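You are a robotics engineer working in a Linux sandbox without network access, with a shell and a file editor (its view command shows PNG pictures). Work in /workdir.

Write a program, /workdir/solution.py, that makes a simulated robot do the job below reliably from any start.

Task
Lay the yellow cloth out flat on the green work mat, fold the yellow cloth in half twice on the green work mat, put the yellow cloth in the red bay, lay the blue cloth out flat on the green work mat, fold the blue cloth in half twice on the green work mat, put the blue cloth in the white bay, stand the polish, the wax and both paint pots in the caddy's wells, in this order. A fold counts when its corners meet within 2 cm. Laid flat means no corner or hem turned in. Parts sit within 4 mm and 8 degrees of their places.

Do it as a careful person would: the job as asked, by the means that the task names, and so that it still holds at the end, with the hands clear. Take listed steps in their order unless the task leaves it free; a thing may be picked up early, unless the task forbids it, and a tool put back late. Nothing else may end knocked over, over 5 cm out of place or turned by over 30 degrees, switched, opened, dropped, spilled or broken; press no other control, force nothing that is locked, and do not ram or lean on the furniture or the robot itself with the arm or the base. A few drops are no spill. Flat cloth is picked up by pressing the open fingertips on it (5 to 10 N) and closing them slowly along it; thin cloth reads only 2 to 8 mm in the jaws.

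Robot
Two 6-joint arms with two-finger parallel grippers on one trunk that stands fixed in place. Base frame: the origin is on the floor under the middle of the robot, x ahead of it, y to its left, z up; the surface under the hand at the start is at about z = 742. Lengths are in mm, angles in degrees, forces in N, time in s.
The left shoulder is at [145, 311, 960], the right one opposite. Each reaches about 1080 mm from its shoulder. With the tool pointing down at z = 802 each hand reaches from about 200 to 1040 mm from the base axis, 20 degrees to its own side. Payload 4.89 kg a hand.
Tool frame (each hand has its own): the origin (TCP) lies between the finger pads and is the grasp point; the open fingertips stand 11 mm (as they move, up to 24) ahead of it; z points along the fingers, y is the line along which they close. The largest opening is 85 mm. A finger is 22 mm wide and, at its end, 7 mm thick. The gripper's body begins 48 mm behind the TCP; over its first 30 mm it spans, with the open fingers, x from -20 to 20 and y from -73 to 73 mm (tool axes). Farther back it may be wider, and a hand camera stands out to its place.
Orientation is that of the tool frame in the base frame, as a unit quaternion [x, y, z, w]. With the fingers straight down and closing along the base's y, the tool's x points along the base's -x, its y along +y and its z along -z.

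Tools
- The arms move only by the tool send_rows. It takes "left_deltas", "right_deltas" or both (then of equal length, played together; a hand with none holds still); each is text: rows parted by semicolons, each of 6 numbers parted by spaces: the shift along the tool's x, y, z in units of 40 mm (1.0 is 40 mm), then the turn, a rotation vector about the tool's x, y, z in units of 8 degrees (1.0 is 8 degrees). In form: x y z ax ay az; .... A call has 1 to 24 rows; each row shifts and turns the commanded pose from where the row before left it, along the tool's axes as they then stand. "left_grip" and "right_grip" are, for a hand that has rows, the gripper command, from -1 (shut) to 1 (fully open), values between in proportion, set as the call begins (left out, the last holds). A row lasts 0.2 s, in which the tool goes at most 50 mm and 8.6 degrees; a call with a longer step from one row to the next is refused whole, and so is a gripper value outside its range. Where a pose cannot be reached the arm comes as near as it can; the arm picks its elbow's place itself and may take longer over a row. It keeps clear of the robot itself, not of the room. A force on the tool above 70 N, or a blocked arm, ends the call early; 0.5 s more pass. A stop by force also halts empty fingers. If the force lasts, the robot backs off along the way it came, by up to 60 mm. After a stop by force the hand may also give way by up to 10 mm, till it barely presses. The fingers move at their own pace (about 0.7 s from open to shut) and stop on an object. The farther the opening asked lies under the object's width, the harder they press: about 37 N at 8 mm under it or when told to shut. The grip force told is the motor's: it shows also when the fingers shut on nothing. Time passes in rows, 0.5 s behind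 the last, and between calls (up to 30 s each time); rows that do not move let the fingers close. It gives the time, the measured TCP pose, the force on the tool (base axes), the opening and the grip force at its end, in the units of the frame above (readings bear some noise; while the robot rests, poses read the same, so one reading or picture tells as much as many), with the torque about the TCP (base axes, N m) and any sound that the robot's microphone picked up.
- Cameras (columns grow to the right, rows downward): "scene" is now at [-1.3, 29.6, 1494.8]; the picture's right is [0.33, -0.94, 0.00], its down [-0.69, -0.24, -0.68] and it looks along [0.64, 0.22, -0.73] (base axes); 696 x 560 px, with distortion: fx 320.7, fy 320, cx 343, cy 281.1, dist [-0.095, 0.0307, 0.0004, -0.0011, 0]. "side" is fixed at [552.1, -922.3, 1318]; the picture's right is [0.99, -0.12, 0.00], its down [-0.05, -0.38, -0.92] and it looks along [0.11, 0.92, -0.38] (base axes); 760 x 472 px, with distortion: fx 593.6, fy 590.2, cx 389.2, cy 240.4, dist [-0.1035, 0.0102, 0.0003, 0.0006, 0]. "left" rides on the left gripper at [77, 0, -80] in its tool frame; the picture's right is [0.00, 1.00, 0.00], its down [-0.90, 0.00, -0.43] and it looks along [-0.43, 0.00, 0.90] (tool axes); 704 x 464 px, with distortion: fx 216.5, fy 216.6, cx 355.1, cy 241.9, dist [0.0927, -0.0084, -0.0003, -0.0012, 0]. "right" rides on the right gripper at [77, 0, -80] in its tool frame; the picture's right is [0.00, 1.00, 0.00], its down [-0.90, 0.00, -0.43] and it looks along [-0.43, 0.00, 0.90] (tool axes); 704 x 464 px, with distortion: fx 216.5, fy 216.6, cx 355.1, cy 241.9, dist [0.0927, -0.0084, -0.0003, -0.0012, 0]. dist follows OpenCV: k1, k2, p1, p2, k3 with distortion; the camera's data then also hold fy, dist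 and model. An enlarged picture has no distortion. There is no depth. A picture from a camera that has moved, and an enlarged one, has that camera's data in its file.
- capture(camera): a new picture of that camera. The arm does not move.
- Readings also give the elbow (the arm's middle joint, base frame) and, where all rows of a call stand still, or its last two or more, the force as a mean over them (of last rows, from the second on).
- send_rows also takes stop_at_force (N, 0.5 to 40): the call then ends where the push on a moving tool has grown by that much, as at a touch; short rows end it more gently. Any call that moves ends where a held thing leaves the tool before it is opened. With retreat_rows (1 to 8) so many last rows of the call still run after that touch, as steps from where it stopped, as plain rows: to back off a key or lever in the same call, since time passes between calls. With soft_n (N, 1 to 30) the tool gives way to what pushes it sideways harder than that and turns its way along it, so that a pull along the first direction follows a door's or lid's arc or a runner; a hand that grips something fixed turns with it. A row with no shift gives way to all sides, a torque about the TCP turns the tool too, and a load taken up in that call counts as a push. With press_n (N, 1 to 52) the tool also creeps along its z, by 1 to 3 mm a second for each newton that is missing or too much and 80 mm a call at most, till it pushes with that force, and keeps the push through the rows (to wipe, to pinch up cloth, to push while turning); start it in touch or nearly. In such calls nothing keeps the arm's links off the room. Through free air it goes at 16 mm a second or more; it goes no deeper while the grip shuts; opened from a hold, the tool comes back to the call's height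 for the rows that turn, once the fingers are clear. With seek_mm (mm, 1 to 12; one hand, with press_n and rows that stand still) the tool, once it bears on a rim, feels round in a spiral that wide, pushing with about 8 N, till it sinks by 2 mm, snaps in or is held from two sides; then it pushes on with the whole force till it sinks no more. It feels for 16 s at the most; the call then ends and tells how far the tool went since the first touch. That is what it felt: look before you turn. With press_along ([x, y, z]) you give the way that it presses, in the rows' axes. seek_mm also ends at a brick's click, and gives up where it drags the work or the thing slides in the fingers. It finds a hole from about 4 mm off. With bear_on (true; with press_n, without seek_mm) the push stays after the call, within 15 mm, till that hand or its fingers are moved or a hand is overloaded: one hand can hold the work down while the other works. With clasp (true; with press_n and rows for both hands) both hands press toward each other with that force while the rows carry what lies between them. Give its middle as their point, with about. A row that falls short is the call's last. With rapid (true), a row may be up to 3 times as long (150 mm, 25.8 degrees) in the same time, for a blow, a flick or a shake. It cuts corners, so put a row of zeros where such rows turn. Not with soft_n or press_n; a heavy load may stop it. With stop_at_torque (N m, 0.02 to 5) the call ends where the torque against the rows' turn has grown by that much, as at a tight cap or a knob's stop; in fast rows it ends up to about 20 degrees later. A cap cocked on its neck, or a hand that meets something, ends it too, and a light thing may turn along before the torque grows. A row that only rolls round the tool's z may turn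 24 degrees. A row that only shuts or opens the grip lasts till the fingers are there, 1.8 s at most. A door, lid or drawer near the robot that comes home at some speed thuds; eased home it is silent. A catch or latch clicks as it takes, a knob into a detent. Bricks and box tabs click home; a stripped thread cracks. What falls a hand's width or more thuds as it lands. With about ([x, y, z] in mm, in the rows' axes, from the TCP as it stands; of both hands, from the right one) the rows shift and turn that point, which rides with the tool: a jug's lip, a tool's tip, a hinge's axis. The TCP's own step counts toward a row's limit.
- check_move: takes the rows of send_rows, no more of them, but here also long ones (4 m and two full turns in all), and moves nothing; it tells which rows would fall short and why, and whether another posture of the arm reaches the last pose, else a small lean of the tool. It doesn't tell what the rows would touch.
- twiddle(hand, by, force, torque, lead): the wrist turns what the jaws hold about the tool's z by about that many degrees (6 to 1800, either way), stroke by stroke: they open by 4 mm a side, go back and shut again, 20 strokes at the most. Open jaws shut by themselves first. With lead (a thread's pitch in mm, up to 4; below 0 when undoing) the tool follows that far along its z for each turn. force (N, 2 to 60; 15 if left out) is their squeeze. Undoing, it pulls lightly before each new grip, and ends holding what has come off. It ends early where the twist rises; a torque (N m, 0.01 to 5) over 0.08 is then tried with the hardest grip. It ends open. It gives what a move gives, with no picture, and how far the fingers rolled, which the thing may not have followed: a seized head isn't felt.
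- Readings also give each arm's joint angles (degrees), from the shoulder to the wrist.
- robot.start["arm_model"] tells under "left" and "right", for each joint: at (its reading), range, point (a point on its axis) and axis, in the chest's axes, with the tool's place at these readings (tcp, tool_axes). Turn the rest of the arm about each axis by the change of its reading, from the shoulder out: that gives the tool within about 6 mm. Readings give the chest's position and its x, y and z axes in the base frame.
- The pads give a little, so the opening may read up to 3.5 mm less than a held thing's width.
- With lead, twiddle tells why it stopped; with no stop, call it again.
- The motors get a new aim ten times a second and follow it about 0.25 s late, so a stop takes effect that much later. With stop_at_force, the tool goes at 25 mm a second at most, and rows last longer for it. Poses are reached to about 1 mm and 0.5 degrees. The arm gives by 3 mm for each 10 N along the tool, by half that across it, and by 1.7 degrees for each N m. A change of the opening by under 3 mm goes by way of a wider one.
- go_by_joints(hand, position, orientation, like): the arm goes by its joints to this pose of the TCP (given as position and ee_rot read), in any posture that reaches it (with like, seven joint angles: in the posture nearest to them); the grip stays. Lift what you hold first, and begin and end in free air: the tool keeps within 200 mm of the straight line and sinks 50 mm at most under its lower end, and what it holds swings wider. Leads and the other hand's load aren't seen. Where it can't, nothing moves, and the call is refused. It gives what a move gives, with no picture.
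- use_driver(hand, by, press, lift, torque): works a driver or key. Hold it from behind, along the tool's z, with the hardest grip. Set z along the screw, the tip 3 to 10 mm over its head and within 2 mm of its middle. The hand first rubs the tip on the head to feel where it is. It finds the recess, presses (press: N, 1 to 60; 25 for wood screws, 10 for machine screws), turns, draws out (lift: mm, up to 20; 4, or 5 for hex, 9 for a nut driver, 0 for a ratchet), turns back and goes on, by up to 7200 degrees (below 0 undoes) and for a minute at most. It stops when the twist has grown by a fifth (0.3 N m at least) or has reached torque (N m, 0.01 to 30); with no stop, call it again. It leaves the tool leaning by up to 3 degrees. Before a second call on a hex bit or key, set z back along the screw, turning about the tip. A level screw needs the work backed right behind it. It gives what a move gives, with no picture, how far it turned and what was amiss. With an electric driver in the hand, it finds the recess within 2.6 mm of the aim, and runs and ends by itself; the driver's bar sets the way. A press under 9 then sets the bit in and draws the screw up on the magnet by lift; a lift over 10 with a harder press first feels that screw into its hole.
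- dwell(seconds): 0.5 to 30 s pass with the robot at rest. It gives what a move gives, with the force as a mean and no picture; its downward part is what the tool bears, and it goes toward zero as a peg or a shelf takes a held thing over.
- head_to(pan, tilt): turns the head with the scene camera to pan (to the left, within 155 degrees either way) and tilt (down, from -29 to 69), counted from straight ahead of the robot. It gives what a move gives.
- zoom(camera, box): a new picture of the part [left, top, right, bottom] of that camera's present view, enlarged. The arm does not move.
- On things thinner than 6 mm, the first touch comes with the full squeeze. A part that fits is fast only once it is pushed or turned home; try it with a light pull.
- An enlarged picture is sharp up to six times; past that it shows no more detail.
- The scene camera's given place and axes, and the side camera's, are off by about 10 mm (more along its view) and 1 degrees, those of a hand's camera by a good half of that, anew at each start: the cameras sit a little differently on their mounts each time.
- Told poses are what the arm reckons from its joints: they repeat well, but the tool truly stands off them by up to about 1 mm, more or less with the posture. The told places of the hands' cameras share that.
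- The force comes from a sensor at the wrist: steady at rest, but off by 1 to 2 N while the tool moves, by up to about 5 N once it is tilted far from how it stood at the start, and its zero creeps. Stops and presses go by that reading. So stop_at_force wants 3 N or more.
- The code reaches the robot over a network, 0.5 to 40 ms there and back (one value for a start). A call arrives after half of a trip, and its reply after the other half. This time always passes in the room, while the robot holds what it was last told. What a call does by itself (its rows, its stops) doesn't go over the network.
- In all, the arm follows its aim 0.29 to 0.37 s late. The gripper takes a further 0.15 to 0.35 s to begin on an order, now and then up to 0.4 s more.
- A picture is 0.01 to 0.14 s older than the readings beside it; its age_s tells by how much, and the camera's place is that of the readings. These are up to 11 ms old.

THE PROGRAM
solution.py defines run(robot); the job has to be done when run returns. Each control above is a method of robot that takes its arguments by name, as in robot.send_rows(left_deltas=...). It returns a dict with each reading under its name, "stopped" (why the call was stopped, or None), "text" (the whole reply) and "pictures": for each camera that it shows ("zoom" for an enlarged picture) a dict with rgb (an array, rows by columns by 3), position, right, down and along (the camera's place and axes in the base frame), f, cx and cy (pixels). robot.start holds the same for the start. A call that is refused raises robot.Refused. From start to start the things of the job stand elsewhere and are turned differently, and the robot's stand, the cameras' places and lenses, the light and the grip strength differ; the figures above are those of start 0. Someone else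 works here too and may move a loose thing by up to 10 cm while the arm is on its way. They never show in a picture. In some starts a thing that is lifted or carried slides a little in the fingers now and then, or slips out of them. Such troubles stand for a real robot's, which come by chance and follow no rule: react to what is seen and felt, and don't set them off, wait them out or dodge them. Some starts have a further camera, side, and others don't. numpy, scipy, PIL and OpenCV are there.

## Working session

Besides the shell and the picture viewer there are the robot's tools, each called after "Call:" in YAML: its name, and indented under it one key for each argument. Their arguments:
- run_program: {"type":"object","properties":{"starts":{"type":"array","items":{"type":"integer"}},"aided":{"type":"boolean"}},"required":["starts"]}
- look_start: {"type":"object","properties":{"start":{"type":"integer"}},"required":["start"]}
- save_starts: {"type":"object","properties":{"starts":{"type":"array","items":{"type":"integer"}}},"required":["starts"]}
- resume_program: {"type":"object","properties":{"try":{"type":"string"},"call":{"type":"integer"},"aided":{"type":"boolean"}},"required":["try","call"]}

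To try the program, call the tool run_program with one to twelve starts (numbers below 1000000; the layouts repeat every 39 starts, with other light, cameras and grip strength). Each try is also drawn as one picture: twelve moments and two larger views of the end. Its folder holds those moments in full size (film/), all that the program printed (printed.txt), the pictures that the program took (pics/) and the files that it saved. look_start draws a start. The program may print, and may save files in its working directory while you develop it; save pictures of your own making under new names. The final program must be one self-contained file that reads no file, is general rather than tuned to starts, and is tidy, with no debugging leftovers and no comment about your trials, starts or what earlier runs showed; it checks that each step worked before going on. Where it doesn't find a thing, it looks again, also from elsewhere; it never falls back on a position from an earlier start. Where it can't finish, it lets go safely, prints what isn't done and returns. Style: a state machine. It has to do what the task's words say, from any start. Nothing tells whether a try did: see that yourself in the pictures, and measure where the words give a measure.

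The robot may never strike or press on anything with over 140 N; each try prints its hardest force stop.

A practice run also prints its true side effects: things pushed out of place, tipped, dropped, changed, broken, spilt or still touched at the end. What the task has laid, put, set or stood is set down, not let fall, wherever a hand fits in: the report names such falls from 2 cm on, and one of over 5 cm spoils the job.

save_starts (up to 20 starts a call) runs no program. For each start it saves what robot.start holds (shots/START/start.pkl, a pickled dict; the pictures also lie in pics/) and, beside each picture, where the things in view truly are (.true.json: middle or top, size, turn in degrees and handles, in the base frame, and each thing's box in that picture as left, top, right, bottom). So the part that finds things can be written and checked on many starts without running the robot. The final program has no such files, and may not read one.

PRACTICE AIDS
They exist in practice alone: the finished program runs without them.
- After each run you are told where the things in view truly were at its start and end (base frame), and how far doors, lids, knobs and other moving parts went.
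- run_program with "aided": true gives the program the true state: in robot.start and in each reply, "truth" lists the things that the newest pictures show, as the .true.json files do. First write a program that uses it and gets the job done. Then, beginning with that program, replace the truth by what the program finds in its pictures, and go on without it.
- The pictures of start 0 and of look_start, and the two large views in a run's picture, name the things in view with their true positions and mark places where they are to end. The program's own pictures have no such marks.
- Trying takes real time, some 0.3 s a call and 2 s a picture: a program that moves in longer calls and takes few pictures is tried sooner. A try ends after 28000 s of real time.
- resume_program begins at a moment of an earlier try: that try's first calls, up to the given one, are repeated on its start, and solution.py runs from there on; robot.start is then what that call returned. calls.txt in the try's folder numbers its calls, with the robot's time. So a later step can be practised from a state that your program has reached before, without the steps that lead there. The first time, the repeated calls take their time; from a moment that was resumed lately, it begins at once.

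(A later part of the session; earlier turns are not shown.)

```bash
cd /workdir && cat src/g_job.py dev/main.py dev/dbg.py dev/mk.sh
```

```text
# ---------------------------------------------------------------- the job

def is_spread(outline):
    return outline.open > 0.9 and np.abs(outline.sides - SIDE).max() < 14 and outline.gaps.max() < 40


def is_strip(corners, gaps):
    sides = np.linalg.norm(np.diff(corners, axis=0), axis=1)
    return np.abs(sides - [240, 127]).max() < 14 and gaps[1:3].max() < 14


def is_square(outline):
    return np.abs(outline.sides - 125).max() < 14 and outline.gaps.max() < 12


class Job:
    """The state machine: each state is a method that does one step and returns the next state."""

    def __init__(self, robot):
        self.robot = robot
        self.arms = Arms(robot)
        self.bench = Bench(self.arms)
        self.cloths = [Cloth(self.bench, colour) for colour in BAYS]
        self.dressed = 0

    @property
    def cloth(self):
        return self.cloths[0]

    def run(self):
        state, setbacks = self.survey, 0
        for _ in range(200):
            try:
                last = state  # DBG
                state = state()
                if NOTE(self, last, state): break  # DBG
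            except (Setback, self.robot.Refused) as trouble:
                DBG('SETBACK', state.__name__, str(trouble)[:90], *[(self.arms.pose(h).round(), self.arms.width(h)) for h in HANDS])
                setbacks += 1
                state = self.recover
            if state is None or setbacks > 25:
                break

    def survey(self):
        self.bench.survey()
        return self.clear_mat

    def clear_mat(self):
        bench = self.bench
        if any(s.place is None for s in bench.supplies):
            bench.locate_supplies(bench.overviews())
        if not bench.in_the_way():
            return self.inspect
        bench.park(min(bench.in_the_way(), key=lambda s: (s.kind is not POLISH, -s.place[0])))
        return self.clear_mat

    def inspect(self):
        cloth = self.cloth
        places = [(0, LANE_Y + 20), HEAPS[cloth.colour], (-160, 100), (0, -150)]
        outline = cloth.find(places if cloth.outline else places[1:] + places[:1])
        if not is_spread(outline):
            return self.trail if self.bench.mat.offsets(outline.frame.centre)[1] > 280 else self.spread
        if outline.gaps.max() > 8:
            return self.dress if self.dressed < 3 else self.spread
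        return self.fold_once

    def trail(self):
        self.cloth.trail(self.cloth.choose_point())
        return self.inspect

    def spread(self):
        grips = self.cloth.choose_pair()
        if grips is None:
            return self.trail
        self.dressed = 0
        self.cloth.spread(grips)
        return self.inspect

    def dress(self):
        self.dressed += 1
        self.cloth.dress(self.cloth.outline.gaps.argmax())
        return self.inspect

    def fold_once(self):
        self.bench.check_caddy()
        self.cloth.fold_once()
        return self.fold_twice

    def fold_twice(self):
        corners = self.cloth.look_at_strip()
        STRIP(self, corners)  # DBG
        if not is_strip(corners, self.cloth.outline.gaps):
            self.cloth.let_go([RIGHT])
            return self.inspect
        self.cloth.fold_twice(corners)
        return self.check_square

    def check_square(self):
        hands = np.mean([self.arms.pose(h)[:2] for h in HANDS], axis=0)
        outline = self.cloth.look(hands + [10, -55], 130, 200, 6)
        return self.put_away if outline and is_square(outline) else self.inspect

    def put_away(self):
        self.cloth.put_away()
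        return self.check_bay

    def check_bay(self):
        outline = self.cloth.look(self.cloth.bay().centre, 120, 200, 10)
        NOTE(self, self.check_bay, self.check_bay); DBG('   bay', outline and (self.cloth.bay().offsets(outline.rim).min(0), self.cloth.bay().offsets(outline.rim).max(0)))  # DBG
        self.cloths.pop(0)
        return self.inspect if self.cloths else self.stow

    def stow(self):
        bench = self.bench
        supply = next((s for s in bench.supplies if not s.stowed), None)
        if supply is None:
            return None
        if supply.place is None:
            bench.locate_supplies(bench.overviews())
        if supply.place is None:
            raise Setback(f"the {supply.kind.name} is not to be seen")
        bench.stow(supply)
        return self.stow

    def recover(self):
        """Sets down what the hands hold, and lets go of it."""
        arms, mat = self.arms, self.bench.mat
        if self.bench.caddy is None:
            return self.survey
        shut = {h: arms.pose(h) for h in HANDS if arms.width(h) < 15}
        if any(arms.width(h) > 0.5 and p[2] > 25 for h, p in shut.items()):
            room = min(min(mat.offsets(p[:2])[0] + 150, p[2]) for p in shut.values())
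            arms.follow([{h: np.r_[p[:2] - turned([max(room, 0), 0], mat.yaw), 25, p[3:]] for h, p in shut.items()}], step=20)
        for hand in HANDS:
            if arms.width(hand) < 60:
                self.cloths[0].let_go([hand], arms.width(hand) + 22) if self.cloths else arms.stay([hand], 2, opening=arms.width(hand) + 15)
        return self.clear_mat if self.cloths else self.stow
def run(robot):
    Job(Spy(robot)).run()

import pickle, time
np.set_printoptions(suppress=True, precision=1, linewidth=200)
class Spy:
    """dev wrapper: counts calls, keeps truth, saves pictures"""
    def __init__(s, robot):
        SPY.append(s); s._r=robot; s.start=robot.start; s.Refused=robot.Refused; s.calls=0; s.truth={}; s.last=dict(robot.start); s.pots=[]
        s._note(robot.start,'start')
        if 'left_position' not in s.start:
            s.start=dict(s.dwell(seconds=0.5))
    def _note(s,rep,name):
        s.last.update(rep)
        T=rep.get('truth') or []
        for t in T: s.truth[t['name']]=t
        if T: s.pots=[t for t in T if t['name']=='paint pot'] or s.pots
        for c,p in (rep.get('pictures') or {}).items():
            d=dict(p); d['rgb']=cv2.imencode('.png',np.ascontiguousarray(p['rgb'][...,::-1]))[1]
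            d['truth']=dict(s.truth); d['pots']=s.pots; d['tag']=getattr(s,'tag','') if 'tag' in s.__dict__ else ''
            d['readings']={k:v for k,v in s.last.items() if k.startswith(('left_','right_','time'))}
            pickle.dump(d,open(f'c{s.calls:04d}_{c}.pkl','wb'))
    def __getattr__(s,n):
        f=getattr(s._r,n)
        def g(**kw):
            rep=f(**kw); s.calls+=1; s._note(rep,n)
            if n=='send_rows':
                o={k:v for k,v in kw.items() if 'deltas' not in k}
                for h in HANDS:
                    if h+'_deltas' in kw:
                        r=np.array([x.split() for x in kw[h+'_deltas'].split(';')],float)
                        print(s.calls,rep['time_s'],h[0],len(r),r[:,:3].sum(0)*40,o,'->',np.array(rep[h+'_position'])-[0,0,766],'F',rep[h+'_wrist_force'],'m',rep.get(h+'_mean force',[0,0,'-'])[2],'w',rep[h+'_width'],(rep['stopped'] or '')[:60],file=TRACE,flush=True)
                x=[l for l in rep['text'].split('\n') if l and not l.startswith(('left_','right_','chest','head','time','stops so')) and 'joints allow' not in l and 'as was asked' not in l]
                if x: DBG('      TEXT',x)
            return rep
        return g
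    def st(s,h,tag=''):
        L=s.last; print(tag,'c',s.calls,'t',L['time_s'],h[0],L[h+'_position'],'F',L[h+'_wrist_force'],'w',L[h+'_width'])
    def cl(s,n='yellow cloth',tag=''):
        t=s.truth[n]; print('   ',tag,'c',s.calls,np.array(t['own_corners']).astype(int).tolist(),t['lies_open'],t['top_z']); return np.array(t['own_corners'])
LOG=open('log.txt','w')
SPY=[]; TRACE=open('trace.txt','w')
def DBG(*a):
    s=SPY[0] if SPY else None
    print(f'[{s.calls} {s.last["time_s"]:.0f}s]' if s else '',*a,file=LOG,flush=True)
def TIPS(S,tag,hand='left',box=(280,205,430,345)):
    S.tag='t '+tag; S.zoom(camera=hand,box=list(box)); S.tag=''
def OC(S,col='yellow'):
    return np.array(S.truth[col+' cloth']['own_corners'])-[0,0,742]
def pairs(c):
    D=np.linalg.norm(c[:,None]-c,axis=-1); return np.array([D[0,1],D[1,2],D[2,3],D[3,0],D[0,2],D[1,3]]).round().astype(int)
def TRUE(C,tag):
    S=SPY[0]; TIPS(S,tag); TIPS(S,tag,'right')
    if C.colour+' cloth' in S.truth: c=OC(S,C.colour); DBG('  ',tag,[C.arms.width(h) for h in HANDS],pairs(c),'z',c[:,2])
def NOTE(J,last,nxt):
    S=SPY[0]; B=J.bench; n=last.__name__
    pickle.dump((B.eye.mount,B.mat.centre,B.mat.yaw,B.caddy.centre,B.caddy.yaw,[s.place for s in B.supplies]),open('state.pk' if J.cloths else 'state2.pk','wb')) if B.caddy else 0
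    if J.cloths and J.cloth.outline and (n in('inspect','check_square') or last==nxt and n=='check_bay'):
        o=J.cloth.outline; t=S.truth.get(J.cloth.colour+' cloth')
        DBG(J.cloth.colour[0].upper(),n,'>',nxt.__name__,f'{o.open:.2f}',*((o.sides.round(),o.gaps.round()) if o.open>.85 or n!='inspect' else ()),'T',*((t['lies_open'],pairs(OC(S,J.cloth.colour)) if o.open>.85 or n!='inspect' else '') if t else ()))
    t=S.truth.get('polishing caddy')
    if t:
        c=np.array(t['centre'][:2])
        if not CAD or norm(CAD[-1]-c)>2: CAD.append(c); len(CAD)>1 and DBG('   CADDY moved',c-CAD[-2],'in',n,'believed',B.caddy.centre-c)
    if n=='stow': DBG('stow',[s.stowed for s in B.supplies])
    return S.last['time_s']>TMAX or STOP(J,n,nxt and nxt.__name__)
CAD=[]
def STRIP(J,k):
    S=SPY[0]; C=J.cloth; K=J.bench.caddy; t=C.colour+' cloth' in S.truth
    DBG('   strip',K.offsets(k).ravel().round(),np.linalg.norm(np.diff(k,axis=0),axis=1).round(),C.outline.gaps[1:].round(),*(('T',np.sort(pairs(OC(S,C.colour)))[:2],np.c_[K.offsets(OC(S,C.colour)[:,:2]),OC(S,C.colour)[:,2]].round().ravel()) if t else ()))
TMAX=1100; STOP=lambda J,a,b:False
#!/bin/bash
cd /workdir; cat src/*.py dev/dbg.py "$@" > solution.py; python3 -m pyflakes solution.py 2>/dev/null | head; python3 -c "import ast;ast.parse(open('/workdir/solution.py').read())"; date
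```

```bash
cd /workdir && cat src/d_outline.py src/e_bench.py
```

```text
# ---------------------------------------------------------------- a cloth's outline

SIDE = 250.0
Vertex = namedtuple("Vertex", "index place inward angle corner")


def ramp(value, zero, one):
    return float(np.clip((value - zero) / (one - zero), 0, 1))


def cloth_rim(view, colour, centre, half, caddy, height=2.0):
    """The rim of the largest patch of that colour: anticlockwise, a point to each mm."""
    points = grid(centre, half, 1.0)
    top = cv2.GaussianBlur(view.sample(at_height(points, height), balanced(view.rgb)), (0, 0), 0.8)
    over_caddy = (np.abs(caddy.offsets(points)) < CADDY_HALF + 12).all(axis=-1)
    mask = colour_mask(top, colour, np.where(over_caddy, 1.0, 0.55)).astype(np.uint8)
    mask = cv2.morphologyEx(cv2.medianBlur(mask, 3), cv2.MORPH_CLOSE, np.ones((3, 3)))
    mask = largest_patch(mask)
    if mask.sum() < 3000:
        return None
    contour = cv2.findContours(mask.astype(np.uint8), cv2.RETR_EXTERNAL, cv2.CHAIN_APPROX_NONE)[0][0]
    rim = gaussian_filter1d(points[contour[:, 0, 1], contour[:, 0, 0]], 1.0, axis=0, mode="wrap")
    if cv2.contourArea(rim.astype(np.float32), oriented=True) < 0:
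        rim = rim[::-1]
    run = np.r_[0, np.cumsum(np.linalg.norm(np.diff(rim, axis=0), axis=1))]
    return np.column_stack([np.interp(np.arange(run[-1]), run, column) for column in rim.T])


class Outline:
    """What a cloth's rim, seen from above, tells about how it lies."""

    def __init__(self, rim):
        self.rim = rim
        self.contour = rim.astype(np.float32)
        self.open = cv2.contourArea(self.contour) / SIDE ** 2
        centre, size, angle = cv2.minAreaRect(self.contour)
        self.frame = Frame(centre, wrap(angle, 90))
        self.half = np.abs(self.frame.offsets(rim)).max(axis=0)
        self.vertices = self._vertices()
        self.corners = self._corners()
        self.sides = np.linalg.norm(np.roll(self.corners, -1, axis=0) - self.corners, axis=1)
        self.gaps = np.array([max(-self.depth(corner), 0) for corner in self.corners])

    def _chords(self, near, far):
        def ahead(by):
            return np.roll(self.rim, -by, axis=0) @ [1, 1j]
        return ahead(-near) - ahead(-far), ahead(far) - ahead(near)

    def _turning(self, near, far):
        before, after = self._chords(near, far)
        return np.angle(after / before, deg=True)

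    def _vertices(self):
        """The rim's points, each with how much it looks like one of the cloth's own corners."""
        turning, fine, wide = self._turning(0, 12), self._turning(1, 7), self._turning(4, 24)
        before, after = self._chords(3, 20)
        vertices = []
        for i in np.flatnonzero((turning > 24) & (turning == maximum_filter1d(turning, 29, mode="wrap"))):
            inward = 1j * (before[i] / abs(before[i]) + after[i] / abs(after[i]))
            corner = ramp(fine[i], 50, 75) * ramp(wide[i], 55, 78) * (0.4 + 0.6 * ramp(wide[i], 135, 108))
            vertices.append(Vertex(i, self.rim[i], unit([inward.real, inward.imag]), 180 - wide[i], corner))
        return vertices

    def depth(self, point):
        """How far inside the rim a point lies."""
        return cv2.pointPolygonTest(self.contour, (float(point[0]), float(point[1])), True)

    def waviness(self, a, b):
        """How far the rim between two vertices strays from the straight line, on its straighter side."""
        gaps = np.roll(gap_to_segment(self.rim, a.place, b.place), -a.index)
        return min(part.max() for part in np.split(gaps, [(b.index - a.index) % len(gaps)]))

    def gap(self, point):
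        return float(np.linalg.norm(self.rim - point, axis=1).min())

    def crossing(self, point, direction):
        """The rim's point next to a point, on the line through it in that direction."""
        offsets = np.abs(turned(self.rim - point, -bearing(direction)))
        return self.rim[(offsets @ [1, 8]).argmin()]

    def _corners(self):
        """Where the hems of a four-sided cloth meet or would meet, anticlockwise from the near right."""
        corners = self.frame.at(SQUARE * self.half)
        for corner in corners:
            rim = np.roll(self.rim, -np.linalg.norm(self.rim - corner, axis=1).argmin(), axis=0)
            skip = int(min(8 + 1.5 * self.gap(corner), len(rim) / 12))
            span = len(rim) // 12
            (a, p), (b, q) = (cv2.fitLine(hem.astype(np.float32), cv2.DIST_L1, 0, 0.01, 0.01).reshape(2, 2)
                              for hem in (rim[skip:skip + span], rim[-skip - span:-skip]))
            if abs(across(a) @ b) > 0.8:
                corner[:] = p + a * ((q - p) @ across(b)) / (a @ across(b))
        return corners


# ---------------------------------------------------------------- the bench and its supplies

class Supply:
    def __init__(self, kind, well_y):
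        self.kind, self.well_y = kind, well_y
        self.place = None
        self.stowed = False


class Bench:
    """Knows where the mat, the caddy and the supplies are, and handles the supplies."""

    def __init__(self, arms):
        self.arms = arms
        self.eye = Eye(arms)
        self.mat = self.caddy = None
        self.supplies = [Supply(kind, y) for kind, y in WELLS]

    def vantage(self, xy, height, yaw=0.0):
        p = self.arms.leaned(LEFT, pose(xy, height, yaw))
        if p is None:
            raise Setback("no place to look from")
        return p

    def aside(self):
        """Where the right hand waits, out of the left one's way and sight."""
        return pose([430, self.mat.centre[1] - 420], 200, 50)

    def room_at(self, place):
        """Whether fingers can work there: on the table, clear of the caddy and of the supplies."""
        return (self.mat.offsets(place)[0] > 15 - MAT_HALF[0]
                and (np.abs(self.caddy.offsets(place)) - CADDY_HALF).max() > 35
                and all(norm(s.place - place) > s.kind.radius + 55 for s in self.loose()))

    def free_depth(self):
        """How far behind its middle the mat is free of supplies."""
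        return min((self.mat.offsets(s.place)[0] - s.kind.radius for s in self.loose()), default=260.0)

    def overviews(self):
        views = []
        for offset, height, yaw in (((30, 120), 320, 0), ((20, 90), 320, 75), ((120, 140), 220, 0),
                                    ((20, 40), 320, -75), ((0, -130), 200, -90)):
            self.arms.travel({LEFT: self.vantage(self.mat.at(offset), height, yaw), RIGHT: RIGHT_REST}, 85)
            views.append(self.eye.whole())
        return views

    def survey(self):
        """Finds the mat, calibrates the camera on it, and finds the caddy and the supplies."""
        robot = self.arms.robot
        self.mat = find_mat(View(robot.capture(camera="scene")["pictures"]["scene"]))
        for pan in (15, 40, -15):
            if self.mat is None:
                self.arms.travel({RIGHT: RIGHT_REST})
                robot.head_to(pan=pan, tilt=50)
                self.mat = find_mat(View(robot.capture(camera="scene")["pictures"]["scene"]))
        if self.mat is None:
            raise Setback("the mat is not to be seen")
        pictures = [view.picture for view in self.overviews()]
        self.eye.mount, self.mat, agreement = calibrate(pictures, self.mat)
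        if agreement < 0.7:
            raise Setback("the pictures of the mat disagree")
        self.arms.wall_y = self.mat.centre[1] + WALL_OFFSET
        views = [View(picture, self.eye.mount) for picture in pictures]
        self.locate_caddy(views[::-1], Frame(self.mat.at(CADDY_OFFSET), self.mat.yaw))
        self.locate_supplies(views)

    def locate_caddy(self, views, near):
        for view in views:
            caddy = find_caddy(view, near)
            if caddy is not None:
                self.caddy = caddy
                return
        raise Setback("the caddy is not to be seen")

    def check_caddy(self):
        """Finds the caddy anew, in case it has been moved."""
        def views():
            for offset, height in (((50, 50), 130), ((-20, 90), 220), ((60, 120), 280)):
                self.arms.travel({LEFT: self.vantage(self.caddy.at(offset), height), RIGHT: self.aside()}, 85)
                yield self.eye.whole()

        self.locate_caddy(views(), self.caddy)

    def loose(self):
        """The supplies that are known to stand outside the caddy."""
        return [s for s in self.supplies if not s.stowed and s.place is not None]

    def locate_supplies(self, views):
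        taken = [(self.caddy.at([0, y]), 35) for _, y in WELLS]
        for supply in self.supplies:
            if not supply.stowed:
                supply.place = find_supply(views, supply.kind, self.mat.at([90, 150]), (310, 300), 1.5, taken)
                if supply.place is not None:
                    taken.append((supply.place, supply.kind.radius))

    def level(self, xy):
        """The height of the surface there: the caddy's floor, the mat or the table."""
        if (np.abs(self.caddy.offsets(xy)) < CADDY_HALF).all():
            return CADDY_FLOOR
        return 0.0 if (np.abs(self.mat.offsets(xy)) < MAT_HALF).all() else -2.0

    def sight(self, kind, near, yaw, half=25):
        """Looks closely for such a thing standing near a place."""
        foot = self.level(near)
        top = foot + kind.height
        self.arms.travel({LEFT: self.vantage(near, top + 80, yaw)}, 85)
        view = self.eye.enlarged(near, half + kind.lid + 12, top)
        lifted = kind._replace(height=top, band_height=kind.band_height + foot)
        return find_supply([view], lifted, near, half, 0.7)

    def grips(self, supply, goal=None):
        """The pose to take a supply with most room for the fingers, and the same at the goal."""
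        others = [s for s in self.loose() if s is not supply]
        choices = []
        for yaw in range(-120, 91, 15):
            ends = [pose(xy, self.level(xy) + supply.kind.grip + lift, yaw)
                    for lift in (0, 55) for xy in (supply.place, supply.place if goal is None else goal)]
            ends = self.arms.pitched(LEFT, ends, 24)
            if ends is None:
                continue
            jaws = supply.place + np.outer([-1, 1], heading(yaw + 90)) * (supply.kind.radius + 28)
            gaps = [gap_to_segment(s.place, *jaws) - s.kind.radius for s in others]
            gaps.extend((np.abs(self.caddy.offsets(jaws)) - CADDY_HALF).max(axis=1))
            choices.append((min(gaps + [35]) - 0.6 * abs(ends[0][4]) - 0.02 * abs(yaw), ends[:2]))
        return max(choices, key=lambda choice: choice[0])[1] if choices else None

    def take(self, supply, goal=None):
        """Grips a supply where a last look finds it; returns the poses that grips() gives."""
        kind = supply.kind
        ends = self.grips(supply, goal)
        if ends is None:
            raise Setback(f"the {kind.name} is out of reach")
        supply.place = self.sight(kind, supply.place, ends[0][3])
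        if supply.place is None:
            raise Setback(f"the {kind.name} is no longer where it was")
        grip = np.r_[supply.place, ends[0][2:]]
        self.arms.move(LEFT, raised(grip, kind.height - kind.grip + 10), opening=2 * kind.radius + 22)
        if self.arms.feel(LEFT, grip, 5, 5):
            raise Setback(f"the fingers met something beside the {kind.name}")
        self.arms.stay([LEFT], 2, opening=2 * kind.radius - 10)
        if not self.holds(kind):
            raise Setback(f"the fingers missed the {kind.name}")
        return grip, ends[1]

    def holds(self, kind):
        return abs(self.arms.width(LEFT) + 1 - 2 * kind.radius) < 4

    def carry_height(self, supply, start, goal):
        """How high a supply's foot must be to pass over what stands along a straight way."""
        tops = [s.kind.height for s in self.loose() if s is not supply
                and gap_to_segment(s.place, start, goal) < s.kind.radius + supply.kind.radius + 24]
        way = np.linspace(start, goal, 30)
        if (np.abs(self.caddy.offsets(way)) < CADDY_HALF + supply.kind.radius + 15).all(axis=1).any():
            tops.append(CADDY_TOP + 14)
        return max(tops, default=0) + 8

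    def let_go(self, kind):
        self.arms.stay([LEFT], 2, opening=2 * kind.radius + 14)
        self.arms.move(LEFT, raised(self.arms.pose(LEFT), kind.height - kind.grip + 12), step=20)

    def in_the_way(self):
        return [s for s in self.loose() if self.mat.offsets(s.place)[0] - s.kind.radius < WORK_FAR]

    def set_down(self, supply, offsets):
        """Stands a supply at the first of these places on the mat that is free and in reach."""
        spot = next((p for p in self.mat.at(offsets)
                     if all(norm(s.place - p) > 72 for s in self.loose() if s is not supply)
                     and self.arms.pitched(LEFT, [pose(p, 80)], 16) and self.grips(supply, p)), None)
        if spot is None:
            raise Setback(f"no room for the {supply.kind.name}")
        grip, goal = self.take(supply, spot)
        lift = self.carry_height(supply, supply.place, spot)
        supply.place = None
        self.arms.follow([{LEFT: raised(grip, lift), "step": 20}, {LEFT: raised(goal, lift)},
                          {LEFT: raised(goal, 5), "step": 20}], step=30)
        self.arms.feel(LEFT, raised(goal, -1), 2, 4)
        at = self.arms.pose(LEFT)
        self.let_go(supply.kind)
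        supply.place = self.sight(supply.kind, spot, goal[3])
        if supply.place is None:
            raise Setback(f"the {supply.kind.name} does not stand where it was put")
        aside = turned(supply.place - at[:2], -goal[3])
        DBG('  e', aside, goal[3:5])
        if norm(aside) < 4:
            self.eye.mount[0] -= 0.4 * aside[1]

    def park(self, supply):
        """Stands a supply behind the part of the mat that the cloths need."""
        def cost(offset):
            spot = self.mat.at(offset)
            return 2 * self.carry_height(supply, supply.place, spot) + 0.1 * norm(spot - supply.place) - offset[0]

        self.set_down(supply, sorted(itertools.product((275, 255, 240, 225), range(-130, 191, 80)), key=cost))

    def stow(self, supply):
        """Stands a supply in its well."""
        arms, kind, yaw = self.arms, supply.kind, self.caddy.yaw + 90
        gate = self.caddy.at([75, CADDY_HALF[1] + 70])
        upright = self.grips(supply)
        if upright is None or upright[0][4]:
            self.set_down(supply, self.mat.offsets(gate) + [[0, 0], [0, 80], [-80, 0], [-80, 80]])
        well = self.caddy.at([0, supply.well_y])
        arms.travel({LEFT: self.vantage(well, CADDY_TOP + 80, yaw)}, 85)
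        well = find_well(self.eye.enlarged(well, 45, CADDY_TOP), kind, well, 12)
        if well is None:
            raise Setback(f"the well for the {kind.name} is not to be seen")
        self.caddy.centre += well - self.caddy.at([0, supply.well_y])
        grip = self.take(supply)[0]
        ahead = (grip - arms.pose(LEFT))[:2] @ heading(grip[3])
        low = kind.grip + self.carry_height(supply, grip[:2], gate)
        high = max(low, kind.grip + CADDY_TOP + 20)
        supply.place = None
        arms.follow([{LEFT: pose(grip, low, grip[3]), "step": 20}, {LEFT: pose(gate, low, grip[3])},
                     {LEFT: pose(gate, low, yaw)}, {LEFT: pose(gate, high, yaw)},
                     {LEFT: pose(self.caddy.at([75, supply.well_y]), high, yaw)},
                     {LEFT: pose(well, high, yaw)}], step=35)
        self.insert(kind, pose(well - ahead * heading(yaw), kind.grip + CADDY_FLOOR, yaw))
        self.let_go(kind)
        seen = self.sight(kind, well, yaw, 6)
        DBG('  seen', None if seen is None else seen - well)
        if seen is None or norm(seen - well) > 4:
            raise Setback(f"the {kind.name} does not stand in its well")
        supply.stowed = True

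    def insert(self, kind, seated):
        """Lowers the held supply into a well, trying places round about while it meets the rim."""
        tries = [(1.8 * (i + j % 2 / 2), 1.5 * j) for i in range(-4, 5) for j in range(-1, 2)]
        for offset in sorted(tries, key=lambda o: np.hypot(o[0], 1.5 * o[1])):
            goal = shifted(seated, turned(offset, seated[3]))
            self.arms.move(LEFT, raised(goal, CADDY_TOP + 3), step=10)
            self.arms.feel(LEFT, goal, 2.5, 5)
            DBG('  ins', self.arms.pose(LEFT) - seated, self.arms.force(LEFT))
            if self.arms.pose(LEFT)[2] < seated[2] + 9:
                return
            self.arms.move(LEFT, raised(self.arms.pose(LEFT), 4), step=10, rest=0)
        raise Setback(f"the {kind.name} does not go into its well")
```

```bash
cd /workdir && cat dev/res.py dev/lib3.py dev/e30.py dev/cstat.py dev/seq.py dev/log.sh dev/tagged.py dev/looks.py dev/mock.py dev/ed.py; ls runs | tail -30; cat /tmp/res.py
```

```text
import sys,pickle,numpy as np
st=pickle.load(open(f'/workdir/runs/{sys.argv[1]}/state.pk','rb'))
L=lambda v:None if v is None else np.round(v,3).tolist()
open('/tmp/res.py','w').write(f'''
def setup(robot):
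    S=Spy(robot); A=Arms(S); B=Bench(A)
    B.eye.mount=np.array({L(st[0])}); B.mat=Frame({L(st[1])},{st[2]}); B.caddy=Frame({L(st[3])},{st[4]})
    for s,p in zip(B.supplies,{[L(p) for p in st[5]]}): s.place=np.array(p)
    A.wall_y=B.mat.centre[1]+WALL_OFFSET
    pickle.dump((B.eye.mount,B.mat.centre,B.mat.yaw,B.caddy.centre,B.caddy.yaw,[s.place for s in B.supplies]),open('state.pk','wb'))
    return S,A,B
def LOOK(S,C,tag=''):
    S.tag='look '+C.colour; o=C.look(C.bench.mat.at([0,100]),225,330); S.tag=''; t=S.truth[C.colour+' cloth']; c=np.array(t['own_corners'])
    DBG('LOOK',tag,round(o.open,2),t['lies_open'],'top',t['top_z']-742,'half',o.half,'gaps',o.gaps,'sides',np.linalg.norm(c-np.roll(c,-1,0),axis=1).round(),'z',c[:,2]-742)
    return o,c
def CLOSE(S,B,xy,yaw=0,half=45):
    B.arms.travel({{LEFT:B.vantage(xy-20*heading(yaw),70,yaw)}},85); S.tag='close'; B.eye.enlarged(xy,half); S.tag=''
''')
def CS(S,ideal,tag,col='yellow'):
    c=OC(S,col); D=np.linalg.norm(c[:,:2]-ideal,axis=1); i=D.argmin(); DBG('   ',tag,'d',round(D[i],1),'z',c[i,2],(c[i,:2]-ideal).round())
def PEEK(S,A,k,inward,tag):
    yaw=wrap(bearing(inward)+90+20,180)-20
    A.move(LEFT,raised(A.aims[LEFT],25),pose(k+15*inward-35*heading(yaw),35,yaw),step=20); TIPS(S,tag,LEFT,(275,215,435,335)); CS(S,k,tag)
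def ALL(S,C,tag):
    o=C.look(C.bench.mat.at([-20,90]),225,330); c=OC(S,C.colour); D=np.linalg.norm(c[:,None,:2]-o.corners,axis=-1); j=D.argmin(1)
    DBG(tag,f'{o.open:.2f}',' | '.join(f"k{j[i]} g{o.gaps[j[i]]:.0f} d{D[i,j[i]]:.0f} z{c[i,2]:.0f}" for i in range(4))); return o
def run(robot):
    S,A,B=setup(robot); C=Cloth(B,'yellow')
    o=ALL(S,C,'start'); K=o.corners.copy(); I=[unit(o.frame.centre-k) for k in K]
    k,inw=K[3],I[3]; yaw=wrap(bearing(inw)+90+20,180)-20
    A.travel({LEFT:pose(k+45*inw,30,yaw)},0); PEEK(S,A,k,inw,'before')
    for T in (0.5,25):
        A.move(LEFT,pose(k+48*inw,30,yaw),pose(k+48*inw,4,yaw),step=12); A.move(LEFT,pose(k+12*inw,4,yaw),step=6)
        A.move(LEFT,pose(k+12*inw,0,yaw),step=1,stop_at_force=6); S.dwell(seconds=T); DBG(A.pose(LEFT)[2],A.force(LEFT)); TIPS(S,'held',LEFT); CS(S,k,'held')
        PEEK(S,A,k,inw,f'after {T}')
    for i,bite,turn,op in ((2,24,0,0),(1,30,90,0),(0,13,90,4)):
        k,inw=K[i],I[i]; g=pose(k+bite*inw,0,wrap(bearing(inw)+turn+20,180)-20)
        A.travel({LEFT:raised(g,40)},30); C.press({LEFT:g},5.5); A.stay([LEFT],opening=op); w=A.width(LEFT); TIPS(S,'shut',LEFT); CS(S,k,f'shut {w}')
        A.move(LEFT,raised(shifted(g,10*inw),55),step=15); S.dwell(seconds=10); TIPS(S,'up',LEFT); CS(S,k,'up')
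        A.move(LEFT,raised(shifted(g,-4*inw),7),step=10); A.stay([LEFT],3,opening=30); PEEK(S,A,k,inw,f'bite {bite} turn {turn} op {op}')
    ALL(S,C,'end')
exec(open('/workdir/dev/sol.py').read())
# per look: for each own corner: which outline corner, gap, true shortfall, z
for r in [r for p in sys.argv[1].split(',') for r in ([p] if os.path.isdir('/workdir/runs/'+p) else runs(p))]:
    st=pickle.load(open(f'/workdir/runs/{r}/state.pk','rb')); print('==',r); n=0
    act={int(l[1:].split()[0]):l.split('>')[1].split()[0] for l in open(f'/workdir/runs/{r}/log.txt') if 'inspect >' in l}
    for c,a in act.items():
        d=load(f'/workdir/runs/{r}/c{c:04d}_zoom.pkl'); col='blue' if 'blue' in d['tag'] else 'yellow'; t=d['truth'][col+' cloth']
        o=Outline(cloth_rim(View(d,st[0]),col,t['centre'][:2],260,Frame(st[3],st[4])))
        if o.open<.88: print(c,a,end='; '); continue
        C=np.array(t['own_corners'])-[0,0,742]; D=np.linalg.norm(C[:,None,:2]-o.corners,axis=-1); j=D.argmin(1)
        print(c,f'{o.open:.2f}',' | '.join(f"k{j[i]} g{o.gaps[j[i]]:.0f} d{D[i,j[i]]:.0f} z{C[i,2]:.0f}" for i in range(4)),a,o.gaps.argmax() if a=='dress' else '')
        n+=1
        if n>=int(sys.argv[2]): break
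import sys,glob,re
for r in sorted(glob.glob(f'/workdir/runs/{sys.argv[1]}*'),key=lambda r:int(r.split('start')[1])):
    out=[]
    for l in open(r+'/log.txt'):
        m=re.search(r'\] ([YB]) inspect > (\w+) ([\d.]+)(?: \[([^\]]*)\] \[([^\]]*)\])?',l)
        if m:
            g=max(map(float,m[5].split())) if m[5] else None
            out.append(f"{int(float(m[3])*100)}{'' if g is None else '/%d'%g}{m[2][0] if m[1]=='Y' else m[2][0].upper()}")
    print(r.split('_')[-1],' '.join(out[:60]))
#!/bin/bash
for r in /workdir/runs/$1*; do echo "== $(basename $r)"; sed 's/np.float64(\([^)]*\))/\1/g; s/array(\([^)]*\))/\1/g; s/\. /  /g; s/\.,/,/g; s/\.\]/]/g; s/  */ /g; s/\(\.[0-9][0-9]\)[0-9]*/\1/g' $r/log.txt | grep -E "${2:-.}" | cut -c1-${3:-220}; done
exec(open('/workdir/dev/sol.py').read())
r,cols,scale=sys.argv[1],int(sys.argv[2]),float(sys.argv[3]); lo,hi=(int(sys.argv[4]),int(sys.argv[5])) if len(sys.argv)>4 else (3,9999)
ims=[];lab=[]
for f in sorted(glob.glob(f'/workdir/runs/{r}*/c*.pkl')):
    d=load(f); c=int(f.split('/c')[-1][:4])
    if lo<=c<=hi and (len(sys.argv)<7 or d['tag'].startswith(sys.argv[6])): ims.append(d['rgb'][...,::-1]); lab.append(f"c{c} {d['tag']}")
cv2.imwrite('/tmp/m.png',montage(ims,cols,scale,lab)); print(len(ims))
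exec(open('/workdir/dev/sol.py').read())
# usage: looks.py prefix cols scale [first last]
ims=[];lab=[]
cols,scale=int(sys.argv[2]),float(sys.argv[3]); lo,hi=(int(sys.argv[4]),int(sys.argv[5])) if len(sys.argv)>4 else (0,9999)
for r in [r for p in sys.argv[1].split(',') for r in ([p] if os.path.isdir('/workdir/runs/'+p) else runs(p))]:
    st=pickle.load(open(f'/workdir/runs/{r}/state.pk','rb'))
    for f in sorted(glob.glob(f'/workdir/runs/{r}/c*zoom.pkl')):
        d=load(f); c=int(f[-13:-9])
        if not d['tag'].startswith('look') or not lo<=c<=hi: continue
        col='blue' if 'blue' in d['tag'] else 'yellow'; t=d['truth'].get(col+' cloth')
        T=d['truth'] if t else {'green work mat':{'top':list(st[1])},col+' cloth':{'own_corners':[]}}
        v=View(d,st[0]); ctr=t['centre'][:2] if t else v.ground(v.size/2)
        if not t:
            rim=cloth_rim(v,col,ctr,330,Frame(st[3],st[4]))
            if rim is not None: ctr=(rim.max(0)+rim.min(0))/2
        im,o=draw_outline(v,col,ctr,int(os.environ.get('HALF',190)),T,scale)
        ims.append(im); lab.append(f"s{r.split('start')[1]} c{c} {t['lies_open'] if t else ''} {o and o.open or 0:.2f}")
cv2.imwrite('/tmp/m.png',montage(ims,cols,1,lab)); print(len(ims))
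exec(open('/workdir/dev/sol.py').read())
DBG=lambda *a:None; TIPS=lambda *a:None; SPY=[type('S',(),{})()]
class MA(Arms):
    def __init__(s,m): s.wall_y=m[1]+545; s.aims={LEFT:pose([m[0],m[1]+100],300),RIGHT:pose([430,m[1]-420],200,50)}; s.rec=[]
    def width(s,h): return 2.0
    def force(s,h): return np.array([0,0,np.clip(6*(2.5-s.aims[h][2]),0,6)])
    def pose(s,h): return s.aims[h].copy()
    def _send(s,tracks,opening,options):
        for i in range(1,len(next(iter(tracks.values())))):
            s.aims.update({h:t[i] for h,t in tracks.items()}); s.rec.append(dict(s.aims))
    def rep(s):
        R=s.rec; s.rec=[]; W=lambda p:(tool_frame(p)[0]-242*tool_frame(p)[1][:,2])
        return f"n{len(R)} gap {min(hand_gap(r) for r in R):.0f} bad {[sum(not s.reaches(h,r[h]) for r in R) for h in HANDS]} st {[round(max(arm_shape(h,r[h])[1] for r in R)) for h in HANDS]} wx {min(W(r[RIGHT])[0] for r in R):.0f}"
def world(m):
    A=MA(m); B=Bench.__new__(Bench); B.arms=A; B.mat=Frame(m); B.caddy=Frame(np.add(m,CADDY_OFFSET)); B.supplies=[]; return A,B
def rect(c,half,yaw=0):
    k=Frame(c,yaw).at(SQUARE*half); return Outline(np.vstack([np.linspace(a,b,int(norm(b-a)),endpoint=False) for a,b in zip(k,np.roll(k,-1,0))]))
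MATS=[(490,95),(490,195),(490,295),(540,145),(540,245),(590,195),(640,45),(640,195),(640,245),(690,195),(740,145)]
def sub(f,a,b,n=1):
    f='/workdir/src/'+f if not f.startswith('/') else f
    s=open(f).read(); assert a in s,(f,a); open(f,'w').write(s.replace(a,b,n))
def between(f,a,b,new):
    f='/workdir/src/'+f if not f.startswith('/') else f
    s=open(f).read(); i=s.index(a); j=s.index(b,i+1) if b else len(s); open(f,'w').write(s[:i]+new+s[j:])
037_start3
037_start37
037_start7
038_start37
039_start12
040_start12
041_start12
042_start12
043_start3
044_start3
045_start3
046_start3
047_start3
048_start3
049_start3
050_start3
051_start3
052_start0
052_start1
052_start10
052_start12
052_start17
052_start22
052_start3
052_start31
052_start37
052_start5
052_start7
052_start9
053_start9

def setup(robot):
    S=Spy(robot); A=Arms(S); B=Bench(A)
    B.eye.mount=np.array([-4.215, -3.117, -4.648, 0.568, -0.108, 0.199]); B.mat=Frame([639.875, 44.352],0.04078406112175269); B.caddy=Frame([652.454, -146.377],-0.2720726860498104)
    for s,p in zip(B.supplies,[[915.732, -4.634], [915.16, 74.664], [914.294, 234.809], [915.784, 155.047]]): s.place=np.array(p)
    A.wall_y=B.mat.centre[1]+WALL_OFFSET
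    pickle.dump((B.eye.mount,B.mat.centre,B.mat.yaw,B.caddy.centre,B.caddy.yaw,[s.place for s in B.supplies]),open('state.pk','wb'))
    return S,A,B
def LOOK(S,C,tag=''):
    S.tag='look '+C.colour; o=C.look(C.bench.mat.at([0,100]),225,330); S.tag=''; t=S.truth[C.colour+' cloth']; c=np.array(t['own_corners'])
    DBG('LOOK',tag,round(o.open,2),t['lies_open'],'top',t['top_z']-742,'half',o.half,'gaps',o.gaps,'sides',np.linalg.norm(c-np.roll(c,-1,0),axis=1).round(),'z',c[:,2]-742)
    return o,c
def CLOSE(S,B,xy,yaw=0,half=45):
    B.arms.travel({LEFT:B.vantage(xy-20*heading(yaw),70,yaw)},85); S.tag='close'; B.eye.enlarged(xy,half); S.tag=''
```

```bash
cd /workdir && python3 dev/seq.py 052; python3 dev/looks.py 052_start0,052_start1,052_start5,052_start10 8 0.6 0 130; cat runs/052_start7/printed.txt | tail -20; ls runs/052_start7 | grep -v pkl
```

```text
start0 23t 31s 54s 52s 54s 50s 50s 57s 49s 49s 46s 45s 42s 42s 52s 96/32d 98/35d 98/35d 98/35s 85/26s 80s 80s 83s 86/26s 86/26s 86/26s 86/26s 85/26s 85s 82s 81s 83s 82s 79s
start1 21t 44s 60s 99/16s 101/16d 93/22d 95/24d 95/21s 100/18d 100/21d 95/23d 95/23s 100/22d 101/20d 94/16s 102/20d 102/15d 102/15d 102/15s 101/24d 97/17d 97/17d 97/17s 101/19d 101/15d 95/17s 100/22d 100/22d 100/22d 100/22s 100/20d 95/20d 96/17d 96/16s 93/16s 91/14s 101/16d 102/17d 102/16d 103/17s 93/12s 91/11s 97/15d 97/12d 98/12d 98/12s 93/14s 101/18d
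start3 31t 51s 46s 35s 92/5s 101/12d 101/14d 102/14d 102/15s 102/16d 94/16s 96/20d 98/16d 95/16d 96/17s 99/18d 100/15d 100/10d 100/10s 102/9d 102/8d 97/11d 97/11s 100/17d 97/16d 96/16d 96/16s 101/14d 101/13d 101/8d 101/7f 53s 61s 100/24d 101/17d 101/18d 101/18s 101/20d 102/14d 96/15d 96/15s 100/13d 100/13d 100/13d 96/14s 100/13d 100/14d 100/14d 100/15s 101/17d 102/14d
start5 28t 33t 47s 54s 96/8s 90/1s 93/12s 92/12s 101/15d 102/4f 52s 42s 51s 95/14s 100/12d 96/12d 95/14d 95/10s 101/11d 101/7f 52s 45s 87/23s 101/12d 101/9d 102/7f 53s 43s 97/9s 102/8d 105/8f 28s 66s 63s 101/12d 101/8f
start7 28t 54s 80s 102/12d 102/8f 27T 45S 84S 98/28D 98/28D 98/28D 98/28S 98/29D 98/29D 98/29D 98/29S 101/17D 97/12D 97/12D 96/12S 102/9D 101/10D 101/10D 101/9S 102/18D 98/15D 98/13D 98/14S 96/7S 99/9S 102/14D 95/11D 96/9D 97/14S 100/23D 101/13D 101/11D 102/10S 103/15D 104/8F
start9 21t 47s 100/29d 102/16d 102/15d 102/13s 102/16d 104/15d 96/17d 96/18s 102/17d 97/16d 97/14d 97/15s 98/21d 98/21d 98/20d 98/21s 100/19d 96/20d 96/18d 92/19s 100/20d 96/22d 96/22d 96/22s 100/22d 96/24d 96/16d 96/15s 101/19d 102/15d 97/16d 95/17s 101/14d 97/16d 97/16d 97/16s 101/18d 102/12d 96/14d 97/14s 101/18d 102/13d 102/12d 102/12s 102/14d 102/13d 102/13d 102/14s 102/14d 103/12d 103/12d 103/12s 102/19d 93/24d 93/25d 94/25s 100/19d 97/21d
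start10 22t 41s 51s 97/36d 100/13d 101/6f 34T 38S 49S 50S 50S 49S 51S 51S 79S 91/16S 102/16D 95/18D 93/23D 93/26S 98/21D 98/22D 98/22D 98/22S 52S 71S 71S 75S 99/18D 100/20D 100/20D 100/20S 100/19D 101/22D 101/24D 101/25S 102/22D 92/27D 93/20D 95/18S
start12 33t 60s 67s 100/36d 100/36d 100/36d 100/36s 103/19d 103/19d 103/19d 103/19s 102/23d 100/19d 97/17d 97/18s 102/19d 102/19d 102/19d 102/19s 101/19d 102/20d 101/20d 102/19s 103/17d 103/17d 103/17d 103/18s 103/18d 97/17d 97/16d 92/18s 102/15d 102/12d 102/13d 102/13s 101/17d 96/14d 96/14d 97/15s 103/15d 103/12d 103/11d 103/12s 103/17d 93/18d 94/16d 95/16s 103/13d 103/12d 103/12d 103/12s 103/12d 103/12d 103/12d 103/12s 103/12d 103/12d 103/12d 103/13s 103/14d
start17 26t 44s 70s 101/13d 102/5f 50s 52s 61s 82s 90/6s 101/15d 102/5f 28s 35s 67s 69s 91/19s 89/18s 92/18s 91/19s 93/15s 98/26s 99/25d 101/23d 92/35d 93/36s
start22 21t 41s 42s 44s 51s 53s 54s 60s 101/17d 102/17d 102/18d 102/17s 101/15d 102/14d 103/4f 50s 42s 64s 98/13d 91/28d 94/23d 94/23s 100/19d 100/20d 100/20d 100/21s 101/20d 91/12s 101/6f 49s 49s 44s 66s 68s 100/9d 101/8d 92/9s 101/10d 102/6f
start31 31t 42s 57s 62s 95/17s 98/18d 98/19d 98/18d 98/19s 84s 85/17s 86/16s 85s 85s 82s 85/18s 86/17s 86/18s 85/17s 90/14s 88/14s 88/13s 86/15s 101/17d 96/12d 96/12d 96/12s 101/17d 101/8d 101/7f 38T
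start37 28t 43s 83s 101/13d 101/5f 36T 38S 50S 90/17S 98/13D 98/15D 98/15D 98/14S 97/17D 95/22D 95/22D 95/23S 96/23D 92/19S 99/18D 99/18D 99/18D 99/19S 101/17D 102/15D 102/8F
21
calls.txt
film
film.png
log.txt
pics
printed.txt
solution.py
state.pk
state2.pk
trace.txt
```

View /workdir/start0/pics/000_scene.png

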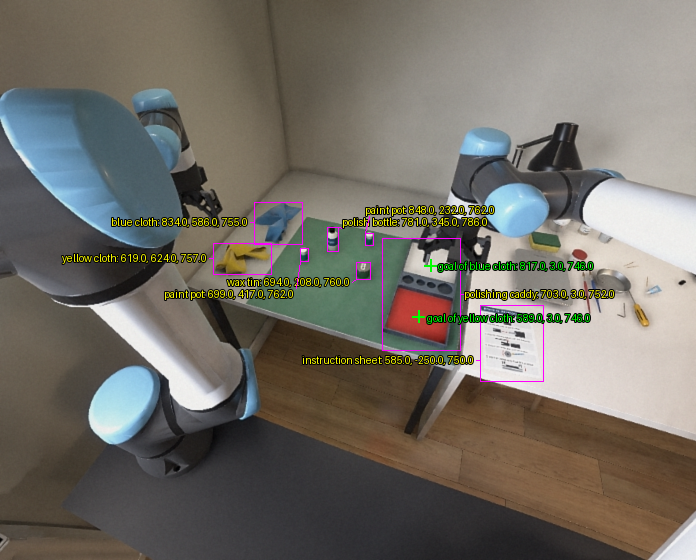

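View /tmp/m.png

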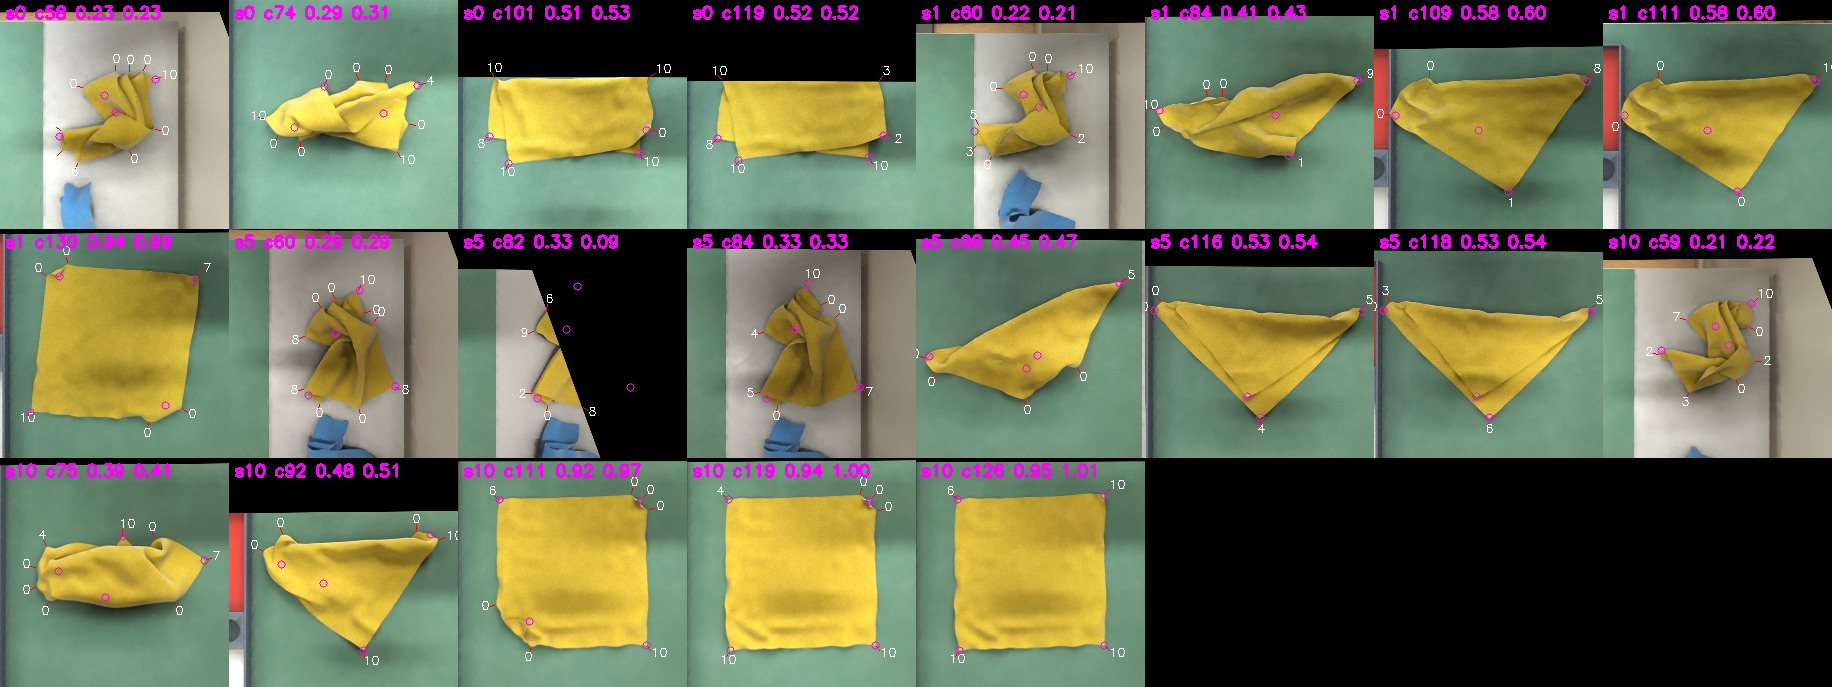

